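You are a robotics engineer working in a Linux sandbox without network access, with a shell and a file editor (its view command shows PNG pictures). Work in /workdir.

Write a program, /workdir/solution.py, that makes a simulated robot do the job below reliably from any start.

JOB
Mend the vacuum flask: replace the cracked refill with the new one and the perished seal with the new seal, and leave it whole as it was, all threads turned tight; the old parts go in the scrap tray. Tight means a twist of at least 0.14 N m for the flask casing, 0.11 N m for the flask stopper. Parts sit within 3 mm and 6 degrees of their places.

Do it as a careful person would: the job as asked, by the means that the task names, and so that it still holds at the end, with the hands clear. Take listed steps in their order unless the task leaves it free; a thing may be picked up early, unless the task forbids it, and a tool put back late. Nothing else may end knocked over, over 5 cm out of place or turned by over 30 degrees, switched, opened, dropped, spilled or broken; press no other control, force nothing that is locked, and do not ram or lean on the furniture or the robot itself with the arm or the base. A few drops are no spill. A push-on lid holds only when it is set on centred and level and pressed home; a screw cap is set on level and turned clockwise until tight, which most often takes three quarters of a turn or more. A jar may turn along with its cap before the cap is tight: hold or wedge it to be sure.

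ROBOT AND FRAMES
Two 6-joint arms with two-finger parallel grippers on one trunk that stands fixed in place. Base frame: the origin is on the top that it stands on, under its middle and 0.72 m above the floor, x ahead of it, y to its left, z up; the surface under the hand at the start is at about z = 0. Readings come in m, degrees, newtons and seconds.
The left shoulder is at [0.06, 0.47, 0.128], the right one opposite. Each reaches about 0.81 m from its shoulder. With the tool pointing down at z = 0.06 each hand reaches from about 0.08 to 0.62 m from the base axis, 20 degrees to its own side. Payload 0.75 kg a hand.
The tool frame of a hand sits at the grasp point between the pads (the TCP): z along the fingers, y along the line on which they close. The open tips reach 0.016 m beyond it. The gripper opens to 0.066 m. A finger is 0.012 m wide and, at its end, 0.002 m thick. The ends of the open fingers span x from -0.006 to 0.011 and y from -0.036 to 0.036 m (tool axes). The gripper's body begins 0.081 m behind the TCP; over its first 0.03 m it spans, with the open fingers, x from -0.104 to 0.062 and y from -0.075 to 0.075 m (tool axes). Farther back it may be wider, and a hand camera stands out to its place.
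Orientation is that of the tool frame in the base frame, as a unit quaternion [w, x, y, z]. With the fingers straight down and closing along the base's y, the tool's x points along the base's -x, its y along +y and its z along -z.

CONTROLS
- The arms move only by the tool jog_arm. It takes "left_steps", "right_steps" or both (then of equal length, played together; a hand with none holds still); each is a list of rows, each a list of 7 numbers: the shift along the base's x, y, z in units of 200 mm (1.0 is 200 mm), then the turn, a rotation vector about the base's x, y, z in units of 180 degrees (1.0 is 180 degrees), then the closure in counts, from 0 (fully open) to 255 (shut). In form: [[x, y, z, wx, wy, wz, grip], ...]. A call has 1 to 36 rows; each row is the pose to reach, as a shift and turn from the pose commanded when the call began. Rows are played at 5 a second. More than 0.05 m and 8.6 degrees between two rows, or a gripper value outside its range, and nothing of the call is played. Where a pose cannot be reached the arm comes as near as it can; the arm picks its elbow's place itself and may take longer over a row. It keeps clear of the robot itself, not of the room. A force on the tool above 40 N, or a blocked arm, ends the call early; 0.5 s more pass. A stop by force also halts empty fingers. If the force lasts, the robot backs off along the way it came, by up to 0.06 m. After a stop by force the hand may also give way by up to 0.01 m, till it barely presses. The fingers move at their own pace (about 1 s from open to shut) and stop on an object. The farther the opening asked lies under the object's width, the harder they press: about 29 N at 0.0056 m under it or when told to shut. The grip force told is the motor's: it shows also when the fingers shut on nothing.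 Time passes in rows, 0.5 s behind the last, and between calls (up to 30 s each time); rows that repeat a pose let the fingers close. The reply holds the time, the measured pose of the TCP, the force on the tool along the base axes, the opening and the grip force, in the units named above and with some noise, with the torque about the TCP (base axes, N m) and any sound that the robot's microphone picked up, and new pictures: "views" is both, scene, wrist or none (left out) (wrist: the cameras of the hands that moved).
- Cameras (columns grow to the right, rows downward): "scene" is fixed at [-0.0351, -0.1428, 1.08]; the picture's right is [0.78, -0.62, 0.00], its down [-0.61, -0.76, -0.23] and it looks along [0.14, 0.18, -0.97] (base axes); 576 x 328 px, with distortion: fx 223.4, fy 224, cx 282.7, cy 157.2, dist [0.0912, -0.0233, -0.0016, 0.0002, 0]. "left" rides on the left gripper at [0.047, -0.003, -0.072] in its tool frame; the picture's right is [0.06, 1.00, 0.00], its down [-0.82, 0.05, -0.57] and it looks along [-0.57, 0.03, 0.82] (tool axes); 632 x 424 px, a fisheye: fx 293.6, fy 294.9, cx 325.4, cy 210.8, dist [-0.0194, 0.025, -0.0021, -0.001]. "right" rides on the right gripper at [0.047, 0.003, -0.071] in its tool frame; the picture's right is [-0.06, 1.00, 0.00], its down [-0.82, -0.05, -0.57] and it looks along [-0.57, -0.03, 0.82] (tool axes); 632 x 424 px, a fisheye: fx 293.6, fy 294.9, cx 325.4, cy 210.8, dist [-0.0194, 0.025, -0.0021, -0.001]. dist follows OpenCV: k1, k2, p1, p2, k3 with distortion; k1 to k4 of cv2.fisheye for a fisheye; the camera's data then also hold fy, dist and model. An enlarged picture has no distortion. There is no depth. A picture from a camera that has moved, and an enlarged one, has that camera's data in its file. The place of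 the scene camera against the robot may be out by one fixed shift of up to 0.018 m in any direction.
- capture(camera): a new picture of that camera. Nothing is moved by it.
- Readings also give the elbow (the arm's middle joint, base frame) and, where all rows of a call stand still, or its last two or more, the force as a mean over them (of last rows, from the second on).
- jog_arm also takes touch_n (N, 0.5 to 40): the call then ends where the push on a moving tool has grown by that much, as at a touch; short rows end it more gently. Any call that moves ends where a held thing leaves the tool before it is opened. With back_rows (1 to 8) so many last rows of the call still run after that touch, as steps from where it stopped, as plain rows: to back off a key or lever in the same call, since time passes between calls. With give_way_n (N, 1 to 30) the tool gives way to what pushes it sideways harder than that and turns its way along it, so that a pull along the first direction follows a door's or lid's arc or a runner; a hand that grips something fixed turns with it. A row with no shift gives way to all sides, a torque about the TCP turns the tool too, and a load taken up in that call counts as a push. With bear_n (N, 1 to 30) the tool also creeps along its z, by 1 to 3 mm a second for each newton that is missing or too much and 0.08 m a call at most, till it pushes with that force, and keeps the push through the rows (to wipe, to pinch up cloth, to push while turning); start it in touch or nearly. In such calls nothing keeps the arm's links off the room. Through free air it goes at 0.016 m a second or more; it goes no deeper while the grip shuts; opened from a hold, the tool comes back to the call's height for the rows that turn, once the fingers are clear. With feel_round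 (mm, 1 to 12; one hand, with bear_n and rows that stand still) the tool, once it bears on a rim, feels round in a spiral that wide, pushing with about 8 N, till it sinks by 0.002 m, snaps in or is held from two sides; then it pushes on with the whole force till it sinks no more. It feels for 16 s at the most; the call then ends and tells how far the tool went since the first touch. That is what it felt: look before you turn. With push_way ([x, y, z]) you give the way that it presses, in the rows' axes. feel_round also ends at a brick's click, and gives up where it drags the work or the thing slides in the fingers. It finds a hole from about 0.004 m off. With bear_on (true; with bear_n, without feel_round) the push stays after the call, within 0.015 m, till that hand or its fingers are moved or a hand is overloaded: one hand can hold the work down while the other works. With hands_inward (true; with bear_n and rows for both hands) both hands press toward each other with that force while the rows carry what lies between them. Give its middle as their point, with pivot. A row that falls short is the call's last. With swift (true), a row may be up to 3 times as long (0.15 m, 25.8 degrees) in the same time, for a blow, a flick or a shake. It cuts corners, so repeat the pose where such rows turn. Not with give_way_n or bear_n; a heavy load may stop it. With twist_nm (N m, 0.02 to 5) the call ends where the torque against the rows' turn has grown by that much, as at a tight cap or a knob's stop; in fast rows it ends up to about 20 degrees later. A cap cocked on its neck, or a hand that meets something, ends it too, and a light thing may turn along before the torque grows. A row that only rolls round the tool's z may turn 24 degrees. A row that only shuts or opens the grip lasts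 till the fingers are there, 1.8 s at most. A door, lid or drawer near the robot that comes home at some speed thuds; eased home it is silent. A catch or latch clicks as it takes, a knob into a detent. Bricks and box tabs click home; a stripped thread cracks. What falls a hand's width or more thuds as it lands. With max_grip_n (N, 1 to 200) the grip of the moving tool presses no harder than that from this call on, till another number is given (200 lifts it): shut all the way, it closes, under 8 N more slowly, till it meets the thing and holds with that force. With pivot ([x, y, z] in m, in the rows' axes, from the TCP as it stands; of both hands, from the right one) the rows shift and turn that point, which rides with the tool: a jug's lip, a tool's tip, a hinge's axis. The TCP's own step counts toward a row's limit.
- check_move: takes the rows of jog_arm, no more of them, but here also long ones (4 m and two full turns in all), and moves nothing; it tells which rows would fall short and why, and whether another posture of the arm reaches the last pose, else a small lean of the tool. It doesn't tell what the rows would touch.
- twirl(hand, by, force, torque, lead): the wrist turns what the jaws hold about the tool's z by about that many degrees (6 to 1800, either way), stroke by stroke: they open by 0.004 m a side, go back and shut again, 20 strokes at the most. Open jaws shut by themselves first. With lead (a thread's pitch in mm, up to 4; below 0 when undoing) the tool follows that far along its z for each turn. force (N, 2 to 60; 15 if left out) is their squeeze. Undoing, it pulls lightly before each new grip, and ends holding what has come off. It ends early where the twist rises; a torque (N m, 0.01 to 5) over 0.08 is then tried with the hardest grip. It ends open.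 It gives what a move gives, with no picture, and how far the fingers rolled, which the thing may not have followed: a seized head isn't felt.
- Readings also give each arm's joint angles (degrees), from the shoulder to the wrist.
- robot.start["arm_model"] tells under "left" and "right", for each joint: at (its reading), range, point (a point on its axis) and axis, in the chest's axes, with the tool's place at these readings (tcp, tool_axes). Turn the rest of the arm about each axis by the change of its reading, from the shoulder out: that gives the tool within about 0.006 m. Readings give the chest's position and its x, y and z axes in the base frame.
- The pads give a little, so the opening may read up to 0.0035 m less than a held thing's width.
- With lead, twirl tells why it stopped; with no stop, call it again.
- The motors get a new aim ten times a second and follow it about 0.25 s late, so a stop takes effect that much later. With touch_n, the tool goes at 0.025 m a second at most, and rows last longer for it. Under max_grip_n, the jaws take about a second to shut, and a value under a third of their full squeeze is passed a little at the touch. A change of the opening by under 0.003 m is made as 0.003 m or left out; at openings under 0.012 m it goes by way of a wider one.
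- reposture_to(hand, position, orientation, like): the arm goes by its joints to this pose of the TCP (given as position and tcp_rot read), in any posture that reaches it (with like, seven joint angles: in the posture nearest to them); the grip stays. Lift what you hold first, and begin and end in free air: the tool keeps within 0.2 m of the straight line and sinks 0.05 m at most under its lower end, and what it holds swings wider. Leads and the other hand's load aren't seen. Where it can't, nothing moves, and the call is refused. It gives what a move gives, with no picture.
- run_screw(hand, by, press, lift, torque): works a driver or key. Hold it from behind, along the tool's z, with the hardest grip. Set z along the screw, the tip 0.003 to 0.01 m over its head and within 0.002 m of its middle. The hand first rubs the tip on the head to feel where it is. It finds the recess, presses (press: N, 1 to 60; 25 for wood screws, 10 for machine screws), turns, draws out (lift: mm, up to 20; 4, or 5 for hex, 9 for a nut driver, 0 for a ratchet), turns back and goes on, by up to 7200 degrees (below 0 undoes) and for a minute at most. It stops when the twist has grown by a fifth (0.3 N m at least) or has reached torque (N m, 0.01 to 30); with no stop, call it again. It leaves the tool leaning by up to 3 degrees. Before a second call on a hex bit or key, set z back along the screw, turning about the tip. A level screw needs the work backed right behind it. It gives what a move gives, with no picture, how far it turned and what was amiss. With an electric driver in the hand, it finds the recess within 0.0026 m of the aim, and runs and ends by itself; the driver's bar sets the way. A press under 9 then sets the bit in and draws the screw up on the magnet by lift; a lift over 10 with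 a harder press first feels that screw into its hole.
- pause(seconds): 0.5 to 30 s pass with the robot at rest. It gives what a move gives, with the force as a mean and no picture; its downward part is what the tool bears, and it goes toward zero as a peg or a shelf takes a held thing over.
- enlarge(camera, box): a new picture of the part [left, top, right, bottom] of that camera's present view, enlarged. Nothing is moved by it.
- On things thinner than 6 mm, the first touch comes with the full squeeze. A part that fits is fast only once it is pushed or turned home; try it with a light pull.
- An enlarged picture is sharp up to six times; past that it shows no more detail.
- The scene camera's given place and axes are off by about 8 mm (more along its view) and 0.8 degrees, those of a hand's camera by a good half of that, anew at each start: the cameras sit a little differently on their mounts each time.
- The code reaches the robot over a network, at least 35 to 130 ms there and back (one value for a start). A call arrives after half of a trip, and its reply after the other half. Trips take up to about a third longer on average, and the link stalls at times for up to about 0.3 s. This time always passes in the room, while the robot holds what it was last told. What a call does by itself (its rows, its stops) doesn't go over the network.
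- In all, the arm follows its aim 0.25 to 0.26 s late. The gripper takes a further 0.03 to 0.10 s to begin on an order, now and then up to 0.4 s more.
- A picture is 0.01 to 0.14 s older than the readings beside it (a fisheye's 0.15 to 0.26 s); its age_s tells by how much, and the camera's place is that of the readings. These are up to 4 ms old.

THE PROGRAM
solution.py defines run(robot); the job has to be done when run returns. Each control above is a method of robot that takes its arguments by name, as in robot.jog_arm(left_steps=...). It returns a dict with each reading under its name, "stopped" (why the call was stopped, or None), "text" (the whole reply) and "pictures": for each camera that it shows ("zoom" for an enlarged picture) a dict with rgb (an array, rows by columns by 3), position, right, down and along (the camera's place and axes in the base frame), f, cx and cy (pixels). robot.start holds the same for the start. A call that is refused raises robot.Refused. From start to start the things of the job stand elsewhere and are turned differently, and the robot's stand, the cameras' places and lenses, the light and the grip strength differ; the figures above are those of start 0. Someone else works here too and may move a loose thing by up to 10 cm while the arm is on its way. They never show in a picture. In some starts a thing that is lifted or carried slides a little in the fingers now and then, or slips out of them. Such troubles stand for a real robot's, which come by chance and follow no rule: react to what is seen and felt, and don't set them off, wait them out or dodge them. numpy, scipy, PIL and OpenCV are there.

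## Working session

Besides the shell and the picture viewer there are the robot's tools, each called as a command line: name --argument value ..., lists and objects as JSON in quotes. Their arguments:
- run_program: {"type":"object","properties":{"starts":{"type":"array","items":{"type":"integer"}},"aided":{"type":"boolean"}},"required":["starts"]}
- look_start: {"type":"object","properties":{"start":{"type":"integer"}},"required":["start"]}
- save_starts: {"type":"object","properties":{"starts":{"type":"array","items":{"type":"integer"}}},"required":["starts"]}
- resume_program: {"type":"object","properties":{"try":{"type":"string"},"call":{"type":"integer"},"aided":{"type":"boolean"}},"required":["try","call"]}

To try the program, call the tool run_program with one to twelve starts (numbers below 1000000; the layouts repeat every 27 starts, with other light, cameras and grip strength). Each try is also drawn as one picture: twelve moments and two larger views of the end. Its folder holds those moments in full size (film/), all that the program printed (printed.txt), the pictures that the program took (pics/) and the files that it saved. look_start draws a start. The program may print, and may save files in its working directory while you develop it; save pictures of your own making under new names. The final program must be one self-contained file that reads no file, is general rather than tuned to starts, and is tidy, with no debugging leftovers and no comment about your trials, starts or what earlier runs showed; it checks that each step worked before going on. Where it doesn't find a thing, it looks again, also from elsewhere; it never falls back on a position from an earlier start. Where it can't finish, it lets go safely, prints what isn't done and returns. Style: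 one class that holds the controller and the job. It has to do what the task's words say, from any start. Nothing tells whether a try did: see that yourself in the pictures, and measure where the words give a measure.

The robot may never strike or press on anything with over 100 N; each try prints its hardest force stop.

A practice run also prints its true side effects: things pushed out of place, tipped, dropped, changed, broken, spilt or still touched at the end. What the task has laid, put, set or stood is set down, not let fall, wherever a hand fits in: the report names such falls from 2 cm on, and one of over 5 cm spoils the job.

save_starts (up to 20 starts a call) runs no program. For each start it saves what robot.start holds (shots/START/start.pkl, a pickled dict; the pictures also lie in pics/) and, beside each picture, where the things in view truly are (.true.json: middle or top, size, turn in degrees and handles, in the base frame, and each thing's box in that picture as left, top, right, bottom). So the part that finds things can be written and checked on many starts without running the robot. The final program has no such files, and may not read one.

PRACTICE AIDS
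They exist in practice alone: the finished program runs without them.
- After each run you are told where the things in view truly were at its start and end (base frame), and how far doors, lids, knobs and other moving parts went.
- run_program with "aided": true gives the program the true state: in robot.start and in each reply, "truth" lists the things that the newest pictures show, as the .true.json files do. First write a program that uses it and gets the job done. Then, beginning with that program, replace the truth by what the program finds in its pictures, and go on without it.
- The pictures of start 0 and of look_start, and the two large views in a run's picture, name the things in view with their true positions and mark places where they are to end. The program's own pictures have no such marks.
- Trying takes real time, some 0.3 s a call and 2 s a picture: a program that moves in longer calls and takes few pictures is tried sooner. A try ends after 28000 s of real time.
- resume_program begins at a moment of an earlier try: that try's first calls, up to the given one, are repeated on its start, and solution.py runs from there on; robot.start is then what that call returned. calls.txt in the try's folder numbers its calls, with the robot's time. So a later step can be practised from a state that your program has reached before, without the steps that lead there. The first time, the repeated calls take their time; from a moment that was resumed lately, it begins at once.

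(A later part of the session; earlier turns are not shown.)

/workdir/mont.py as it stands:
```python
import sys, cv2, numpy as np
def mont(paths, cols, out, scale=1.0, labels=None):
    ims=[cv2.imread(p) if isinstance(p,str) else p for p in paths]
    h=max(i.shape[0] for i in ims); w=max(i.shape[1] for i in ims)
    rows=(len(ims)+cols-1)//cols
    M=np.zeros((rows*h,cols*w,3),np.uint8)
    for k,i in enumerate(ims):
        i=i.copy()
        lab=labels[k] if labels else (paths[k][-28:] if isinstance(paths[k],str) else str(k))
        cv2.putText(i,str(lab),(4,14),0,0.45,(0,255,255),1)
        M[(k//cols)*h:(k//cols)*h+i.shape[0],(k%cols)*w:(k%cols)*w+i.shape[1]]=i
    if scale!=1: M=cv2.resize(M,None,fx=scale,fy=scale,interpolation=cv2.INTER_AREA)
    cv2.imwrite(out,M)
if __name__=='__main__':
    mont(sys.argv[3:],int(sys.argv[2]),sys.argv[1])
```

View /workdir/v/a.png

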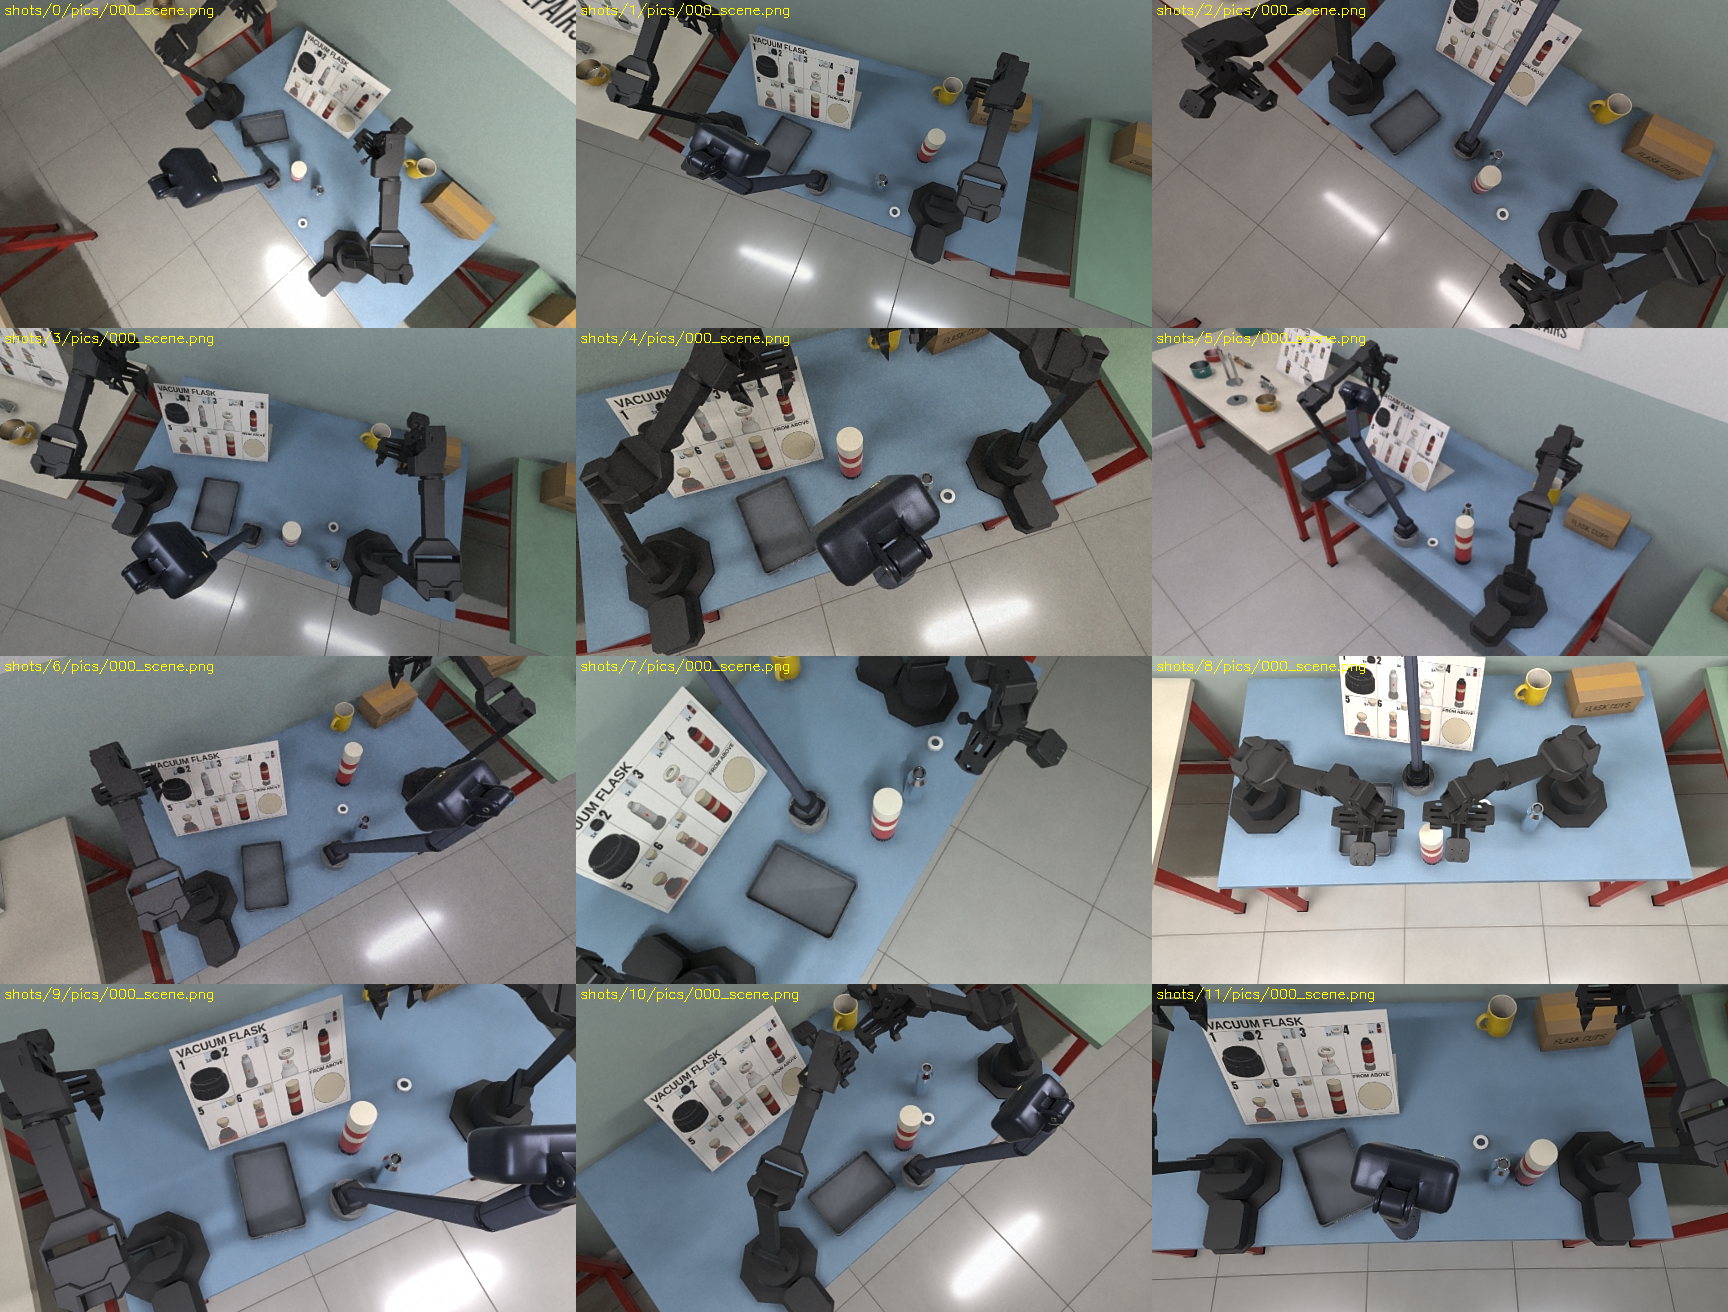

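View /workdir/v/b.png

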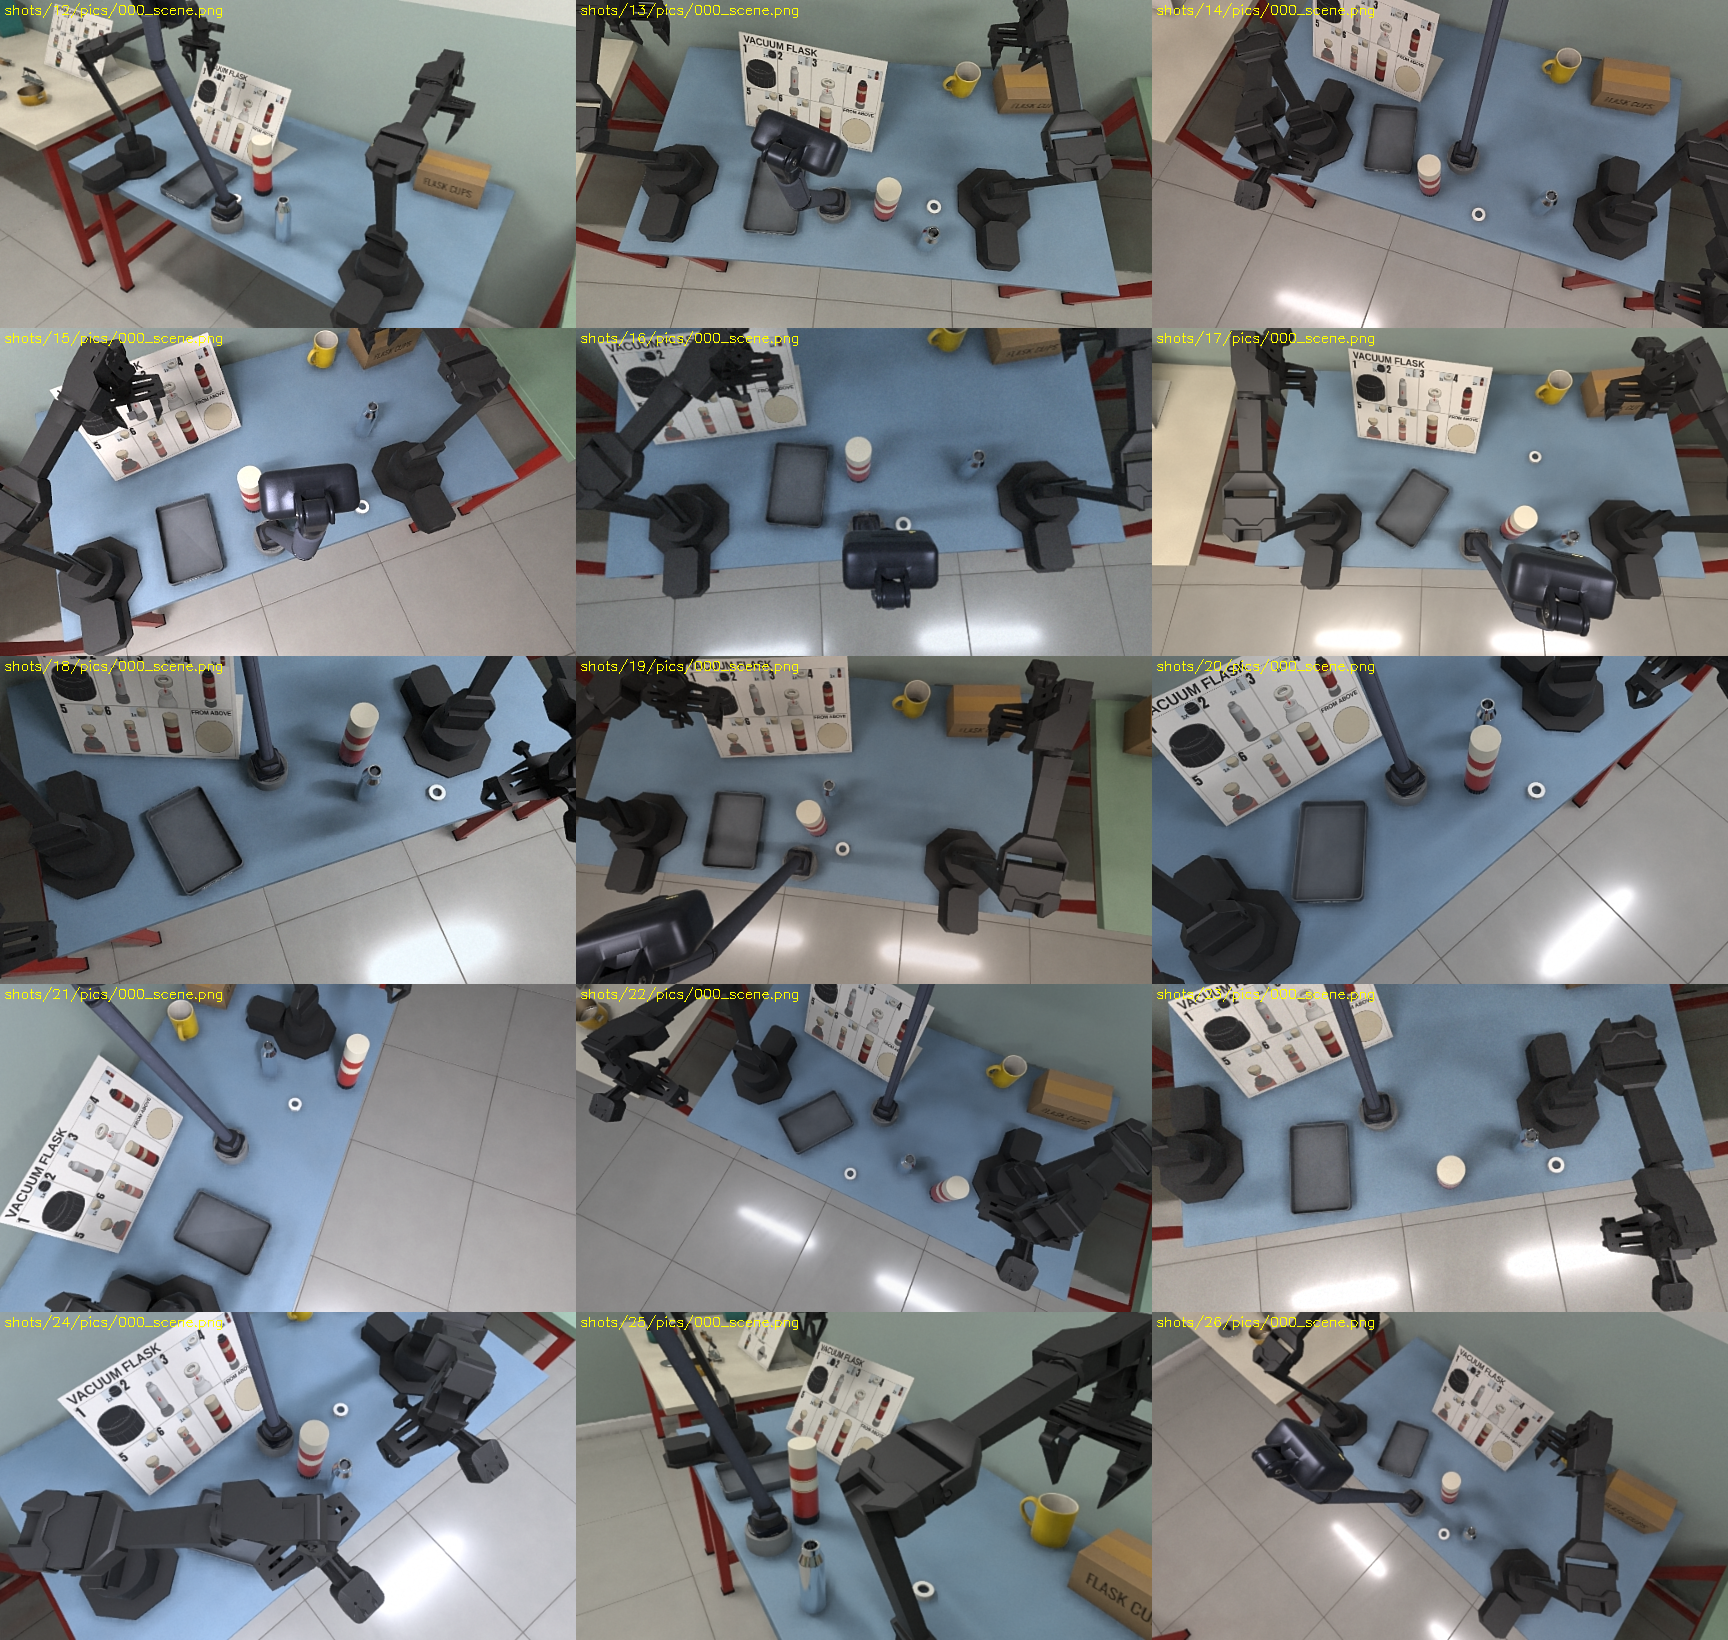

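```bash
cd /workdir; cat > solution.py <<'E'
import json
def run(robot):
    print(robot.start['truth'])
    th={t['name']:t for t in robot.start['truth'] if 'box' in t} if isinstance(robot.start['truth'],list) else None
    print(th)
    r=robot.enlarge(camera='scene',box=[165,10,355,170])
    print(r['text']); print({k:(v if k!='rgb' else v.shape) for k,v in r['pictures']['zoom'].items()})
    r=robot.enlarge(camera='scene',box=[170,30,260,110])
    r=robot.enlarge(camera='scene',box=[260,20,350,100])
    r=robot.enlarge(camera='scene',box=[185,90,275,170])
    r=robot.enlarge(camera='scene',box=[265,70,355,150])
    r=robot.enlarge(camera='scene',box=[330,80,430,205])
E
```

```text
(no output)
```

run_program --starts '[9]' --aided true

```text
start 9: the program ran to its end; ended at 0 s after 6 calls; force stops 0; side effects: none; picture: runs/004_start9/film.png
truly, at the start (base frame, m): flask foot middle [0.138, -0.079, 0.018], turned -59.0 degrees; new refill middle [0.025, -0.116, 0.073], turned 119.0 degrees; new seal middle [0.237, -0.302, 0.006], turned -56.0 degrees; flask casing middle [0.138, -0.079, 0.103], turned -59.0 degrees; flask cup middle [0.138, -0.079, 0.179], turned -59.0 degrees; scrap tray top [0.11, 0.174, 0.004], turned -100.0 degrees; leaflet middle [0.362, 0.062, 0.133], turned -93.0 degrees; mug middle [0.55, -0.37, 0.048], turned 110.0 degrees
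truly, at the end (base frame, m): flask foot middle [0.138, -0.079, 0.018], turned -59.0 degrees; new refill middle [0.025, -0.116, 0.073], turned 119.0 degrees; new seal middle [0.237, -0.302, 0.006], turned -56.0 degrees; flask casing middle [0.138, -0.079, 0.103], turned -59.0 degrees; flask cup middle [0.138, -0.079, 0.179], turned -59.0 degrees; scrap tray top [0.11, 0.174, 0.004], turned -100.0 degrees; leaflet middle [0.362, 0.062, 0.133], turned -93.0 degrees; mug middle [0.55, -0.37, 0.048], turned 110.0 degrees
[{'name': 'flask foot', 'centre': [0.138, -0.079, 0.018], 'size': [0.062, 0.062, 0.036], 'yaw': -59.0, 'tilt': 0, 'foot_top_z': [0.0, 0.036]}, {'name': 'new refill', 'centre': [0.025, -0.116, 0.073], 'size': [0.047, 0.047, 0.145], 'yaw': 119.0, 'tilt': 0, 'foot_top_z': [0.0, 0.145]}, {'name': 'new seal', 'centre': [0.237, -0.302, 0.006], 'size': [0.041, 0.041, 0.012], 'yaw': -56.0, 'tilt': 0, 'foot_top_z': [0.0, 0.012]}, {'name': 'flask casing', 'centre': [0.138, -0.079, 0.103], 'size': [0.062, 0.062, 0.158], 'yaw': -59.0, 'tilt': 0, 'foot_top_z': [0.024, 0.182]}, {'name': 'flask cup', 'centre': [0.138, -0.079, 0.179], 'size': [0.062, 0.062, 0.048], 'yaw': -59.0, 'tilt': 0, 'foot_top_z': [0.155, 0.203]}, {'name': 'scrap tray', 'top': [0.11, 0.174, 0.004], 'size': [0.144, 0.224], 'yaw': -100.0}, {'name': 'leaflet', 'centre': [0.362, 0.062, 0.133], 'size': [0.42, 0.193, 0.265], 'yaw': -93.0, 'tilt': 0, 'foot_top_z': [0.0, 0.265]}, {'name': 'mug', 'centre': [0.55, -0.37, 0.048], 'size': [0.116, 0.078, 0.095], 'yaw': 110.0, 'tilt': 0, 'foot_top_z': [0.0, 0.095], 'handles': [[0.532, -0.32, 0.056]]}]
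{}
2.07 times; it has an f, cx and cy of its own
{'position': array([-0.1479,  0.2377,  1.039 ]), 'right': array([-0.3952, -0.9186,  0.    ]), 'down': array([-0.8583,  0.3693, -0.3563]), 'along': array([ 0.3273, -0.1408, -0.9344]), 'f': 828.2, 'cx': 334.1, 'cy': 299.9, 'age_s': 0.029, 'rgb': (326, 576, 3)}
```

```bash
cd /workdir; ls runs/004_start9 runs/004_start9/*; cat runs/004_start9/calls.txt; python3 mont.py v/a.png 2 runs/004_start9/pics/*zoom.png
```

```text
runs/004_start9/calls.txt
runs/004_start9/film.png
runs/004_start9/printed.txt
runs/004_start9/solution.py

runs/004_start9:
calls.txt
film
film.png
pics
printed.txt
solution.py

runs/004_start9/film:
00_0s.png
01_0s.png
02_0s.png
03_0s.png
04_0s.png
05_0s.png
06_0s.png
07_0s.png
08_0s.png
09_0s.png
10_0s.png
11_0s.png

runs/004_start9/pics:
000_left.json
000_left.png
000_right.json
000_right.png
000_scene.json
000_scene.png
001_zoom.json
001_zoom.png
002_zoom.json
002_zoom.png
003_zoom.json
003_zoom.png
004_zoom.json
004_zoom.png
005_zoom.json
005_zoom.png
006_zoom.json
006_zoom.png
1 0.1 s enlarge
2 0.1 s enlarge
3 0.2 s enlarge
4 0.2 s enlarge
5 0.3 s enlarge
6 0.4 s enlarge
```

View /workdir/v/a.png

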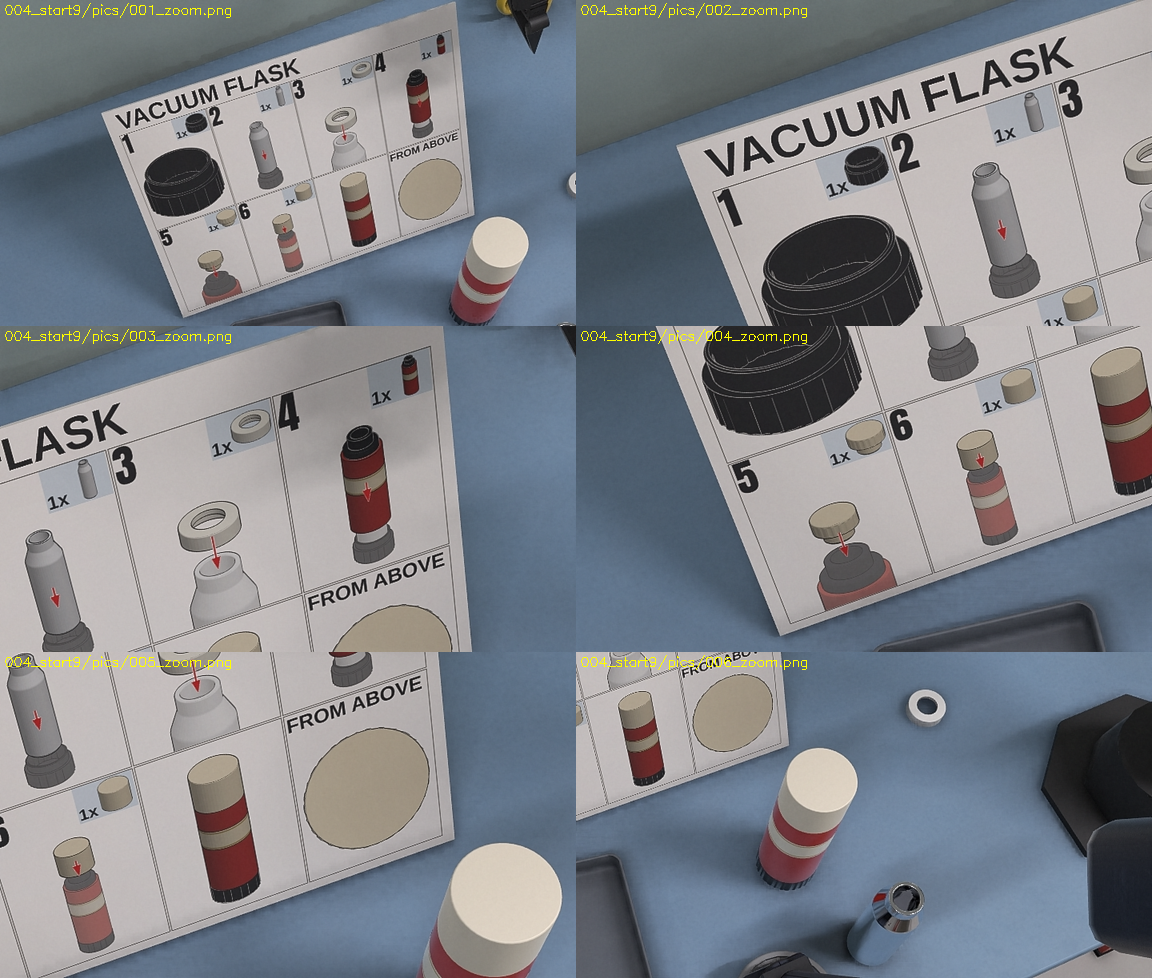

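View /workdir/runs/004_start9/film.png

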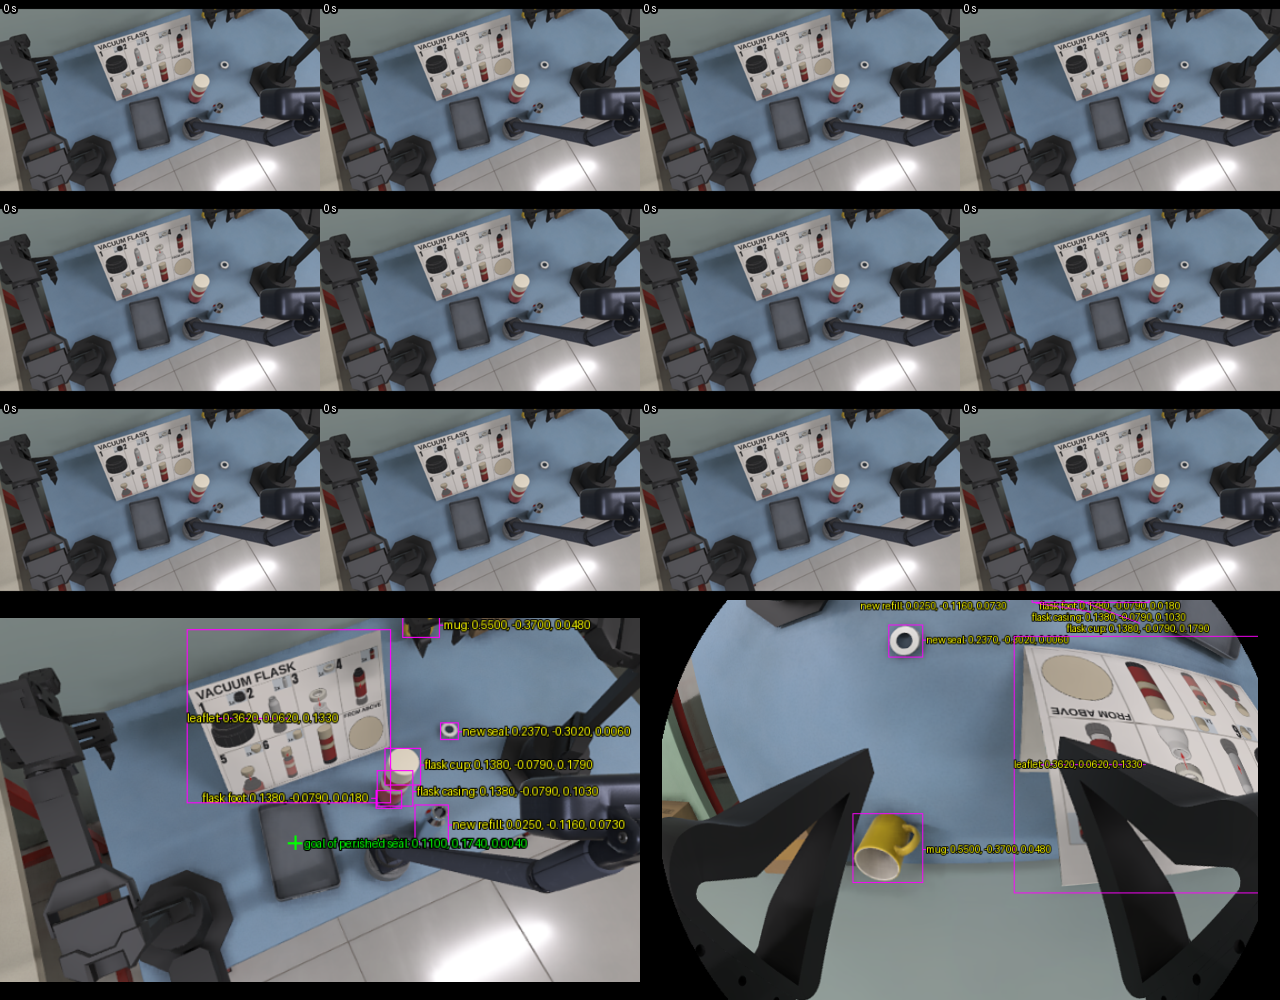

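```bash
cd /workdir; mkdir -p dev; cat > dev/lib.py <<'E'
import numpy as np, cv2, pickle, time
from scipy.spatial.transform import Rotation as Rot
np.set_printoptions(precision=4, suppress=True, linewidth=200)
def unit(v):
    v=np.asarray(v,float); return v/np.linalg.norm(v)
def q2R(q): return Rot.from_quat([q[1],q[2],q[3],q[0]]).as_matrix()
def R2q(R):
    q=Rot.from_matrix(R).as_quat(); return [float(q[3]),float(q[0]),float(q[1]),float(q[2])]
def rv(v): return Rot.from_rotvec(v).as_matrix()
def Rz(d): return rv([0,0,np.radians(d)])
def tool(az, dip, roll=0):
    """fingers point to azimuth az, dip degrees below the horizontal"""
    a,d=np.radians(az),np.radians(dip)
    z=np.array([np.cos(a)*np.cos(d),np.sin(a)*np.cos(d),-np.sin(d)])
    y=np.array([-np.sin(a),np.cos(a),0]); x=np.cross(y,z)
    return np.column_stack([x,y,z])@Rz(roll)
class Dev:
    def __init__(s, robot):
        s.r=robot; s.last=dict(robot.start); s.g={'left':0,'right':0}; s.log=[]
        s.truth={}
        s.note(robot.start)
    def note(s,rep):
        for k,v in rep.items():
            if k!='pictures': s.last[k]=v
        for t in rep.get('truth') or []:
            if 'centre' in t: s.truth[t['name']]=t
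        return rep
    def call(s,name,**kw):
        rep=getattr(s.r,name)(**kw); s.note(rep)
        s.log.append((name,kw,{k:v for k,v in rep.items() if k!='pictures'},{c:{k:v for k,v in p.items() if k!='rgb'} for c,p in (rep.get('pictures') or {}).items()}))
        return rep
    def save(s): pickle.dump(s.log,open('log.pkl','wb'))
    def pos(s,h): return np.array(s.last[h+'_position'])
    def rot(s,h): return q2R(s.last[h+'_tcp_rot'])
    def show(s,h,tag=''):
        L=s.last
        print(f"[{len(s.log)}] {tag} t={L['time_s']} {h[0]} p={s.pos(h)} z={s.rot(h)[:,2].round(3)} F={L[h+'_ft_force']} T={L[h+'_wrist_torque']} o={L[h+'_opening']} gf={L[h+'_grip_force']} q={L[h+'_joint angles']} st={L.get('stopped')}")
    def rows(s,h,d,w,grip=None,step=0.03,ang=7,hold=0,n=None):
        g=s.g[h] if grip is None else grip
        d=np.asarray(d,float); w=np.asarray(w,float)
        n=n or max(1,int(np.ceil(max(np.linalg.norm(d)/step,np.degrees(np.linalg.norm(w))/ang))))
        R=[[*(d*k/n/0.2),*(w*k/n/np.pi),g] for k in range(1,n+1)]
        R+= [R[-1]]*hold
        s.g[h]=g
        return [[float(x) for x in r] for r in R]
    def jog(s,h,d=(0,0,0),w=(0,0,0),grip=None,step=0.03,ang=7,hold=0,n=None,views='none',**kw):
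        return s.call('jog_arm',**{h+'_steps':s.rows(h,d,w,grip,step,ang,hold,n)},views=views,**kw)
    def goto(s,h,p,R=None,**kw):
        w=Rot.from_matrix(R@s.rot(h).T).as_rotvec() if R is not None else np.zeros(3)
        return s.jog(h,np.asarray(p)-s.pos(h),w,**kw)
    def err(s,h,p,R):
        return (s.pos(h)-p)*1000, np.degrees(Rot.from_matrix(s.rot(h)@R.T).as_rotvec())
    def tr(s,*names):
        for n,t in s.truth.items():
            if not names or any(a in n for a in names): print('   T',n,t['centre'],'yaw',t['yaw'],'tilt',t['tilt'],t['size'],t['foot_top_z'])
E
cat > dev/mk.sh <<'E'
#!/bin/bash
cd /workdir; cat dev/lib.py $1 > solution.py
E
chmod +x dev/mk.sh
cat > dev/e1.py <<'E'
def run(robot):
    b=Dev(robot)
    c=np.array(b.truth['flask casing']['centre'])
    azr=np.degrees(np.arctan2(c[1]+0.47,c[0]-0.06)); azl=np.degrees(np.arctan2(c[1]-0.47,c[0]-0.06))
    p=np.array([c[0],c[1],0.27]); R=tool(azr,90)
    b.show('right')
    r=b.goto('right',p,R); print(r['text']); print(b.err('right',p,R))
    for i in range(3):
        b.goto('right',p,R); b.show('right'); print(b.err('right',p,R))
    b.call('capture',camera='right')
    # small steps
    for d in [(1,0,0)]*4+[(-1,0,0)]*6+[(0,1,0)]*4+[(0,-1,0)]*6+[(0,0,1)]*5+[(0,0,-1)]*8:
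        p0=b.pos('right'); b.jog('right',np.array(d)*0.001); print(d,(b.pos('right')-p0)*1000, b.last['right_ft_force'], b.last['right_joint angles'])
    pl=np.array([c[0],c[1],0.30])+0.2*np.array([np.cos(np.radians(azl+180)),np.sin(np.radians(azl+180)),0]); Rl=tool(azl,35)
    r=b.call('check_move',left_steps=b.rows('left',pl-b.pos('left'),Rot.from_matrix(Rl@b.rot('left').T).as_rotvec())); print(r['text'])
    b.goto('left',pl,Rl,views='both'); b.show('left'); print(b.err('left',pl,Rl))
    r=b.call('enlarge',camera='left',box=[200,100,450,300]); print(r['text'],{k:v for k,v in r['pictures']['zoom'].items() if k!='rgb'}, r['pictures']['zoom']['rgb'].shape)
    r=b.call('enlarge',camera='right',box=[200,100,450,300]); print(r['text'],{k:v for k,v in r['pictures']['zoom'].items() if k!='rgb'}, r['pictures']['zoom']['rgb'].shape)
    b.save()
E
dev/mk.sh dev/e1.py
```

```text
(no output)
```

run_program --starts '[16]' --aided true

```text
start 16: the program ran to its end; ended at 37 s after 42 calls; force stops 0; side effects: none; picture: runs/005_start16/film.png
truly, at the start (base frame, m): flask foot middle [0.167, 0.01, 0.018], turned -32.0 degrees; new refill middle [0.149, -0.287, 0.073], turned 69.0 degrees; new seal middle [0.011, -0.101, 0.006], turned 132.0 degrees; flask casing middle [0.167, 0.01, 0.103], turned -32.0 degrees; flask cup middle [0.167, 0.01, 0.179], turned -32.0 degrees; scrap tray top [0.14, 0.177, 0.004], turned -99.0 degrees; leaflet middle [0.396, 0.365, 0.133], turned -86.0 degrees; scrap tray middle [0.14, 0.177, 0.015], turned -99.0 degrees; carton of flask cups middle [0.54, -0.5, 0.045], turned -85.0 degrees; mug middle [0.55, -0.27, 0.048], turned 110.0 degrees
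truly, at the end (base frame, m): flask foot middle [0.167, 0.01, 0.018], turned -32.0 degrees; new refill middle [0.149, -0.287, 0.073], turned 69.0 degrees; new seal middle [0.011, -0.101, 0.006], turned 132.0 degrees; flask casing middle [0.167, 0.01, 0.103], turned -32.0 degrees; flask cup middle [0.167, 0.01, 0.179], turned -32.0 degrees; scrap tray top [0.14, 0.177, 0.004], turned -99.0 degrees; scrap tray middle [0.14, 0.177, 0.015], turned -99.0 degrees; leaflet middle [0.396, 0.365, 0.133], turned -86.0 degrees
 117.7, -0.2]
(0, -1, 0) [-0.2  0.2 -2.6] [0.5, 4.6, 1.7] [77.6, 37.6, 0.0, 25.0, 0.1, 117.6, -0.2]
(0, -1, 0) [ 0.5  1.3 -7. ] [1.7, 9.2, 4.0] [77.6, 37.8, 0.0, 26.2, 0.1, 117.0, -0.2]
(0, -1, 0) [-0.5 -0.9 -2.3] [1.8, 9.5, 4.1] [77.6, 37.2, 0.0, 27.8, 0.0, 116.3, -0.2]
(0, -1, 0) [-0.1 -0.4 -0.4] [2.0, 9.5, 3.3] [77.6, 36.7, 0.0, 28.7, 0.0, 115.8, -0.2]
(0, -1, 0) [-0.4 -1.4  1.1] [2.4, 10.0, 4.1] [77.6, 36.1, 0.0, 29.6, 0.0, 115.5, -0.2]
(0, -1, 0) [-0.1 -0.4  0. ] [2.7, 10.7, 4.4] [77.6, 36.0, 0.0, 29.8, 0.0, 115.4, -0.2]
(0, 0, 1) [-0.2 -0.3  0.2] [1.6, 10.3, 5.0] [77.6, 35.8, 0.0, 30.2, 0.0, 115.3, -0.2]
(0, 0, 1) [ 0.  -0.1  0.2] [1.8, 7.3, 1.4] [77.6, 35.7, 0.0, 30.2, 0.0, 115.2, -0.2]
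(0, 0, 1) [-0.1 -1.   2.2] [0.3, 0.0, -2.1] [77.6, 35.6, 0.0, 29.9, 0.0, 115.6, -0.2]
(0, 0, 1) [-0.3 -1.2  6.1] [-0.2, -3.5, -4.1] [77.6, 35.5, 0.0, 28.9, 0.0, 116.2, -0.2]
(0, 0, 1) [0.  0.  0.4] [-1.4, -3.1, -3.4] [77.6, 35.5, 0.0, 28.8, 0.0, 116.3, -0.2]
(0, 0, -1) [-0.1 -0.1  0.1] [0.0, -3.1, -3.1] [77.6, 35.5, 0.0, 28.8, 0.0, 116.3, -0.2]
(0, 0, -1) [0.  0.3 1. ] [1.6, 2.9, 2.2] [77.7, 35.5, 0.0, 28.5, 0.0, 116.3, -0.2]
(0, 0, -1) [ 0.3  1.  -2.8] [1.6, 5.5, 3.2] [77.7, 35.6, 0.0, 29.0, 0.0, 115.9, -0.2]
(0, 0, -1) [ 0.   0.4 -2.6] [1.2, 7.8, 3.9] [77.7, 35.6, 0.0, 29.5, 0.0, 115.5, -0.2]
(0, 0, -1) [ 0.2  0.6 -4.2] [1.6, 9.2, 3.7] [77.7, 35.7, 0.0, 30.3, 0.0, 115.2, -0.2]
(0, 0, -1) [ 0.  -0.4 -2.3] [2.2, 9.6, 5.0] [77.7, 35.1, 0.0, 31.7, 0.0, 114.4, -0.2]
(0, 0, -1) [ 0.1  0.6 -0.8] [1.4, 10.0, 3.5] [77.7, 35.1, 0.0, 31.9, 0.0, 114.1, -0.2]
(0, 0, -1) [-0.3 -0.5 -0.9] [2.2, 11.0, 4.4] [77.7, 34.8, 0.0, 32.7, 0.0, 113.7, -0.2]
every row is in reach
[40]  t=36.4 l p=[0.1226 0.2053 0.3006] z=[ 0.181 -0.8   -0.573] F=[0.7, -1.9, 2.8] T=[0.16, 0.03, 0.0] o=0.066 gf=0.1 q=[75.9, -49.1, 0.0, 130.3, 1.7, 43.9, -1.6] st=None
(array([0.912 , 0.5006, 0.6   ]), array([-0.1387,  0.343 , -0.1001]))
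2.24 times; it has an f, cx and cy of its own {'position': array([0.0996, 0.2887, 0.3034]), 'right': array([ 0.9651,  0.2553, -0.0582]), 'down': array([0.0559, 0.0167, 0.9983]), 'along': array([ 0.2558, -0.9667,  0.0019]), 'f': 657.7, 'cx': 316.9, 'cy': 345.2, 'age_s': 0.219} (632, 632, 3)
2.24 times; it has an f, cx and cy of its own {'position': array([ 0.1529, -0.0328,  0.3286]), 'right': array([-0.9631,  0.269 , -0.001 ]), 'down': array([0.2226, 0.799 , 0.5586]), 'along': array([ 0.1511,  0.5378, -0.8294]), 'f': 657.7, 'cx': 316.9, 'cy': 345.2, 'age_s': 0.213} (632, 632, 3)
```

```bash
cd /workdir; head -60 runs/005_start16/printed.txt | cut -c1-260; ls runs/005_start16 runs/005_start16/pics; python3 mont.py v/a.png 3 $(ls runs/005_start16/pics/*.png | grep -v 000_)
```

```text
[0]  t=0.0 r p=[ 0.3008 -0.4703  0.3255] z=[-0.01   0.002 -1.   ] F=[-0.9, -0.2, -0.1] T=[0.0, 0.02, 0.0] o=0.066 gf=0.1 q=[-0.2, -19.1, 0.0, 90.8, 0.1, 108.9, 0.1] st=None
time_s: 4.0
left_position: [0.2702, 0.2289, 0.3211]
left_tcp_rot: [-0.004, 0.001, 1.0, 0.006]
left_ft_force: [-1.0, 1.7, -2.7]
left_wrist_torque: [-0.09, -0.04, 0.03]
left_opening: 0.066
left_grip_force: 0.1
left_joint angles: [48.9, -4.4, 0.0, 77.1, 0.0, 108.2, 48.8]
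left_elbow: [0.0839, 0.4428, 0.4322]
right_position: [0.1676, 0.0091, 0.2656]
right_tcp_rot: [-0.002, -0.623, 0.782, 0.0]
right_ft_force: [-1.0, -6.4, -3.2]
right_wrist_torque: [0.05, -0.02, -0.04]
right_opening: 0.066
right_grip_force: 0.0
right_joint angles: [77.3, 34.3, 0.0, 31.5, 0.1, 114.4, 0.2]
right_elbow: [0.1079, -0.2572, 0.342]
right joints allow a turn about the tool's z of: [170.0, -170.0]
chest position: [0.0001, 0.0001, 0.1279]
chest axes: [[1.0, 0.0, 0.0], [0.0, 1.0, 0.0], [0.0, 0.0, 1.0]]
(array([ 0.6, -0.9, -4.4]), array([-0.1434,  0.1789, -0.3464]))
[2]  t=4.8 r p=[0.167  0.0106 0.2713] z=[ 0.002  0.001 -1.   ] F=[-1.2, -7.2, -4.4] T=[0.09, 0.0, 0.01] o=0.066 gf=0.0 q=[77.5, 36.1, 0.0, 27.1, -0.1, 116.8, 0.1] st=None
(array([0. , 0.6, 1.3]), array([ 0.0717, -0.0894, -0.0958]))
[3]  t=5.6 r p=[0.1671 0.0104 0.2697] z=[-0.001 -0.006 -1.   ] F=[-1.6, -5.4, -2.8] T=[0.04, -0.04, -0.02] o=0.066 gf=0.0 q=[77.5, 36.2, 0.0, 27.1, -0.2, 117.0, -0.1] st=None
(array([ 0.1,  0.4, -0.3]), array([-0.3221,  0.0355,  0.0653]))
[4]  t=6.4 r p=[0.167  0.011  0.2668] z=[-0.001 -0.011 -1.   ] F=[0.8, 4.4, 2.3] T=[-0.15, 0.0, -0.02] o=0.066 gf=0.1 q=[77.5, 36.3, 0.0, 27.5, -0.1, 116.8, -0.3] st=None
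(array([ 0. ,  1. , -3.2]), array([-0.6443,  0.0709,  0.2264]))
(1, 0, 0) [-0.2  0.2  1.1] [0.1, -1.3, 0.0] [77.5, 36.3, 0.0, 27.4, -0.1, 116.8, -0.4]
(1, 0, 0) [ 0.2  1.3 -4. ] [0.8, 6.2, 2.7] [77.5, 36.4, 0.0, 28.0, 0.0, 116.2, -0.5]
(1, 0, 0) [ 1.2  0.2 -1.6] [1.4, 5.6, 2.5] [77.3, 36.4, 0.0, 28.4, 0.1, 116.0, -0.5]
(1, 0, 0) [ 1.  -0.6  2.8] [-1.3, -4.9, -3.8] [77.2, 36.3, 0.0, 28.0, 0.1, 116.1, -0.6]
(-1, 0, 0) [0. 0. 0.] [1.6, 5.4, 3.3] [77.2, 36.3, 0.0, 27.9, 0.1, 116.2, -0.6]
(-1, 0, 0) [-0.1  0.3 -0.9] [1.0, 6.9, 3.7] [77.2, 36.3, 0.0, 28.1, 0.1, 116.1, -0.6]
(-1, 0, 0) [ 0.   0.  -0.1] [1.4, 5.5, 3.1] [77.2, 36.3, 0.0, 28.1, 0.1, 116.1, -0.6]
(-1, 0, 0) [-0.3  0.1 -0.6] [2.1, 6.7, 3.0] [77.3, 36.3, 0.0, 28.2, 0.1, 116.0, -0.5]
(-1, 0, 0) [-0.2  0.3 -3.8] [2.2, 9.8, 3.8] [77.3, 36.4, 0.0, 28.9, 0.1, 115.7, -0.5]
(-1, 0, 0) [-1.7  0.5  0. ] [2.5, 8.8, 3.2] [77.5, 36.4, 0.0, 29.0, 0.1, 115.7, -0.3]
(0, 1, 0) [-0.6 -0.6  3.5] [-0.3, -2.7, -2.7] [77.6, 36.2, 0.0, 28.5, 0.1, 115.9, -0.2]
(0, 1, 0) [ 0.1 -0.3  3.6] [-0.6, -5.5, -3.0] [77.6, 36.2, 0.0, 27.8, 0.1, 116.2, -0.2]
(0, 1, 0) [-0.1  0.2  3.5] [-1.2, -7.4, -4.0] [77.6, 36.5, 0.0, 26.5, 0.1, 116.9, -0.2]
(0, 1, 0) [ 0.2  1.4 -0.1] [-1.3, -7.1, -3.1] [77.6, 37.4, 0.0, 24.8, 0.1, 117.7, -0.2]
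(0, -1, 0) [-0.2  0.2 -2.6] [0.5, 4.6, 1.7] [77.6, 37.6, 0.0, 25.0, 0.1, 117.6, -0.2]
(0, -1, 0) [ 0.5  1.3 -7. ] [1.7, 9.2, 4.0] [77.6, 37.8, 0.0, 26.2, 0.1, 117.0, -0.2]
(0, -1, 0) [-0.5 -0.9 -2.3] [1.8, 9.5, 4.1] [77.6, 37.2, 0.0, 27.8, 0.0, 116.3, -0.2]
(0, -1, 0) [-0.1 -0.4 -0.4] [2.0, 9.5, 3.3] [77.6, 36.7, 0.0, 28.7, 0.0, 115.8, -0.2]
(0, -1, 0) [-0.4 -1.4  1.1] [2.4, 10.0, 4.1] [77.6, 36.1, 0.0, 29.6, 0.0, 115.5, -0.2]
(0, -1, 0) [-0.1 -0.4  0. ] [2.7, 10.7, 4.4] [77.6, 36.0, 0.0, 29.8, 0.0, 115.4, -0.2]
(0, 0, 1) [-0.2 -0.3  0.2] [1.6, 10.3, 5.0] [77.6, 35.8, 0.0, 30.2, 0.0, 115.3, -0.2]
(0, 0, 1) [ 0.  -0.1  0.2] [1.8, 7.3, 1.4] [77.6, 35.7, 0.0, 30.2, 0.0, 115.2, -0.2]
(0, 0, 1) [-0.1 -1.   2.2] [0.3, 0.0, -2.1] [77.6, 35.6, 0.0, 29.9, 0.0, 115.6, -0.2]
(0, 0, 1) [-0.3 -1.2  6.1] [-0.2, -3.5, -4.1] [77.6, 35.5, 0.0, 28.9, 0.0, 116.2, -0.2]
(0, 0, 1) [0.  0.  0.4] [-1.4, -3.1, -3.4] [77.6, 35.5, 0.0, 28.8, 0.0, 116.3, -0.2]
(0, 0, -1) [-0.1 -0.1  0.1] [0.0, -3.1, -3.1] [77.6, 35.5, 0.0, 28.8, 0.0, 116.3, -0.2]
(0, 0, -1) [0.  0.3 1. ] [1.6, 2.9, 2.2] [77.7, 35.5, 0.0, 28.5, 0.0, 116.3, -0.2]
(0, 0, -1) [ 0.3  1.  -2.8] [1.6, 5.5, 3.2] [77.7, 35.6, 0.0, 29.0, 0.0, 115.9, -0.2]
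(0, 0, -1) [ 0.   0.4 -2.6] [1.2, 7.8, 3.9] [77.7, 35.6, 0.0, 29.5, 0.0, 115.5, -0.2]
(0, 0, -1) [ 0.2  0.6 -4.2] [1.6, 9.2, 3.7] [77.7, 35.7, 0.0, 30.3, 0.0, 115.2, -0.2]
(0, 0, -1) [ 0.  -0.4 -2.3] [2.2, 9.6, 5.0] [77.7, 35.1, 0.0, 31.7, 0.0, 114.4, -0.2]
(0, 0, -1) [ 0.1  0.6 -0.8] [1.4, 10.0, 3.5] [77.7, 35.1, 0.0, 31.9, 0.0, 114.1, -0.2]
runs/005_start16:
calls.txt
film
film.png
log.pkl
pics
printed.txt
solution.py

runs/005_start16/pics:
000_left.json
000_left.png
000_right.json
000_right.png
000_scene.json
000_scene.png
006_right.json
006_right.png
046_left.json
046_left.png
046_scene.json
046_scene.png
047_zoom.json
047_zoom.png
048_zoom.json
048_zoom.png
```

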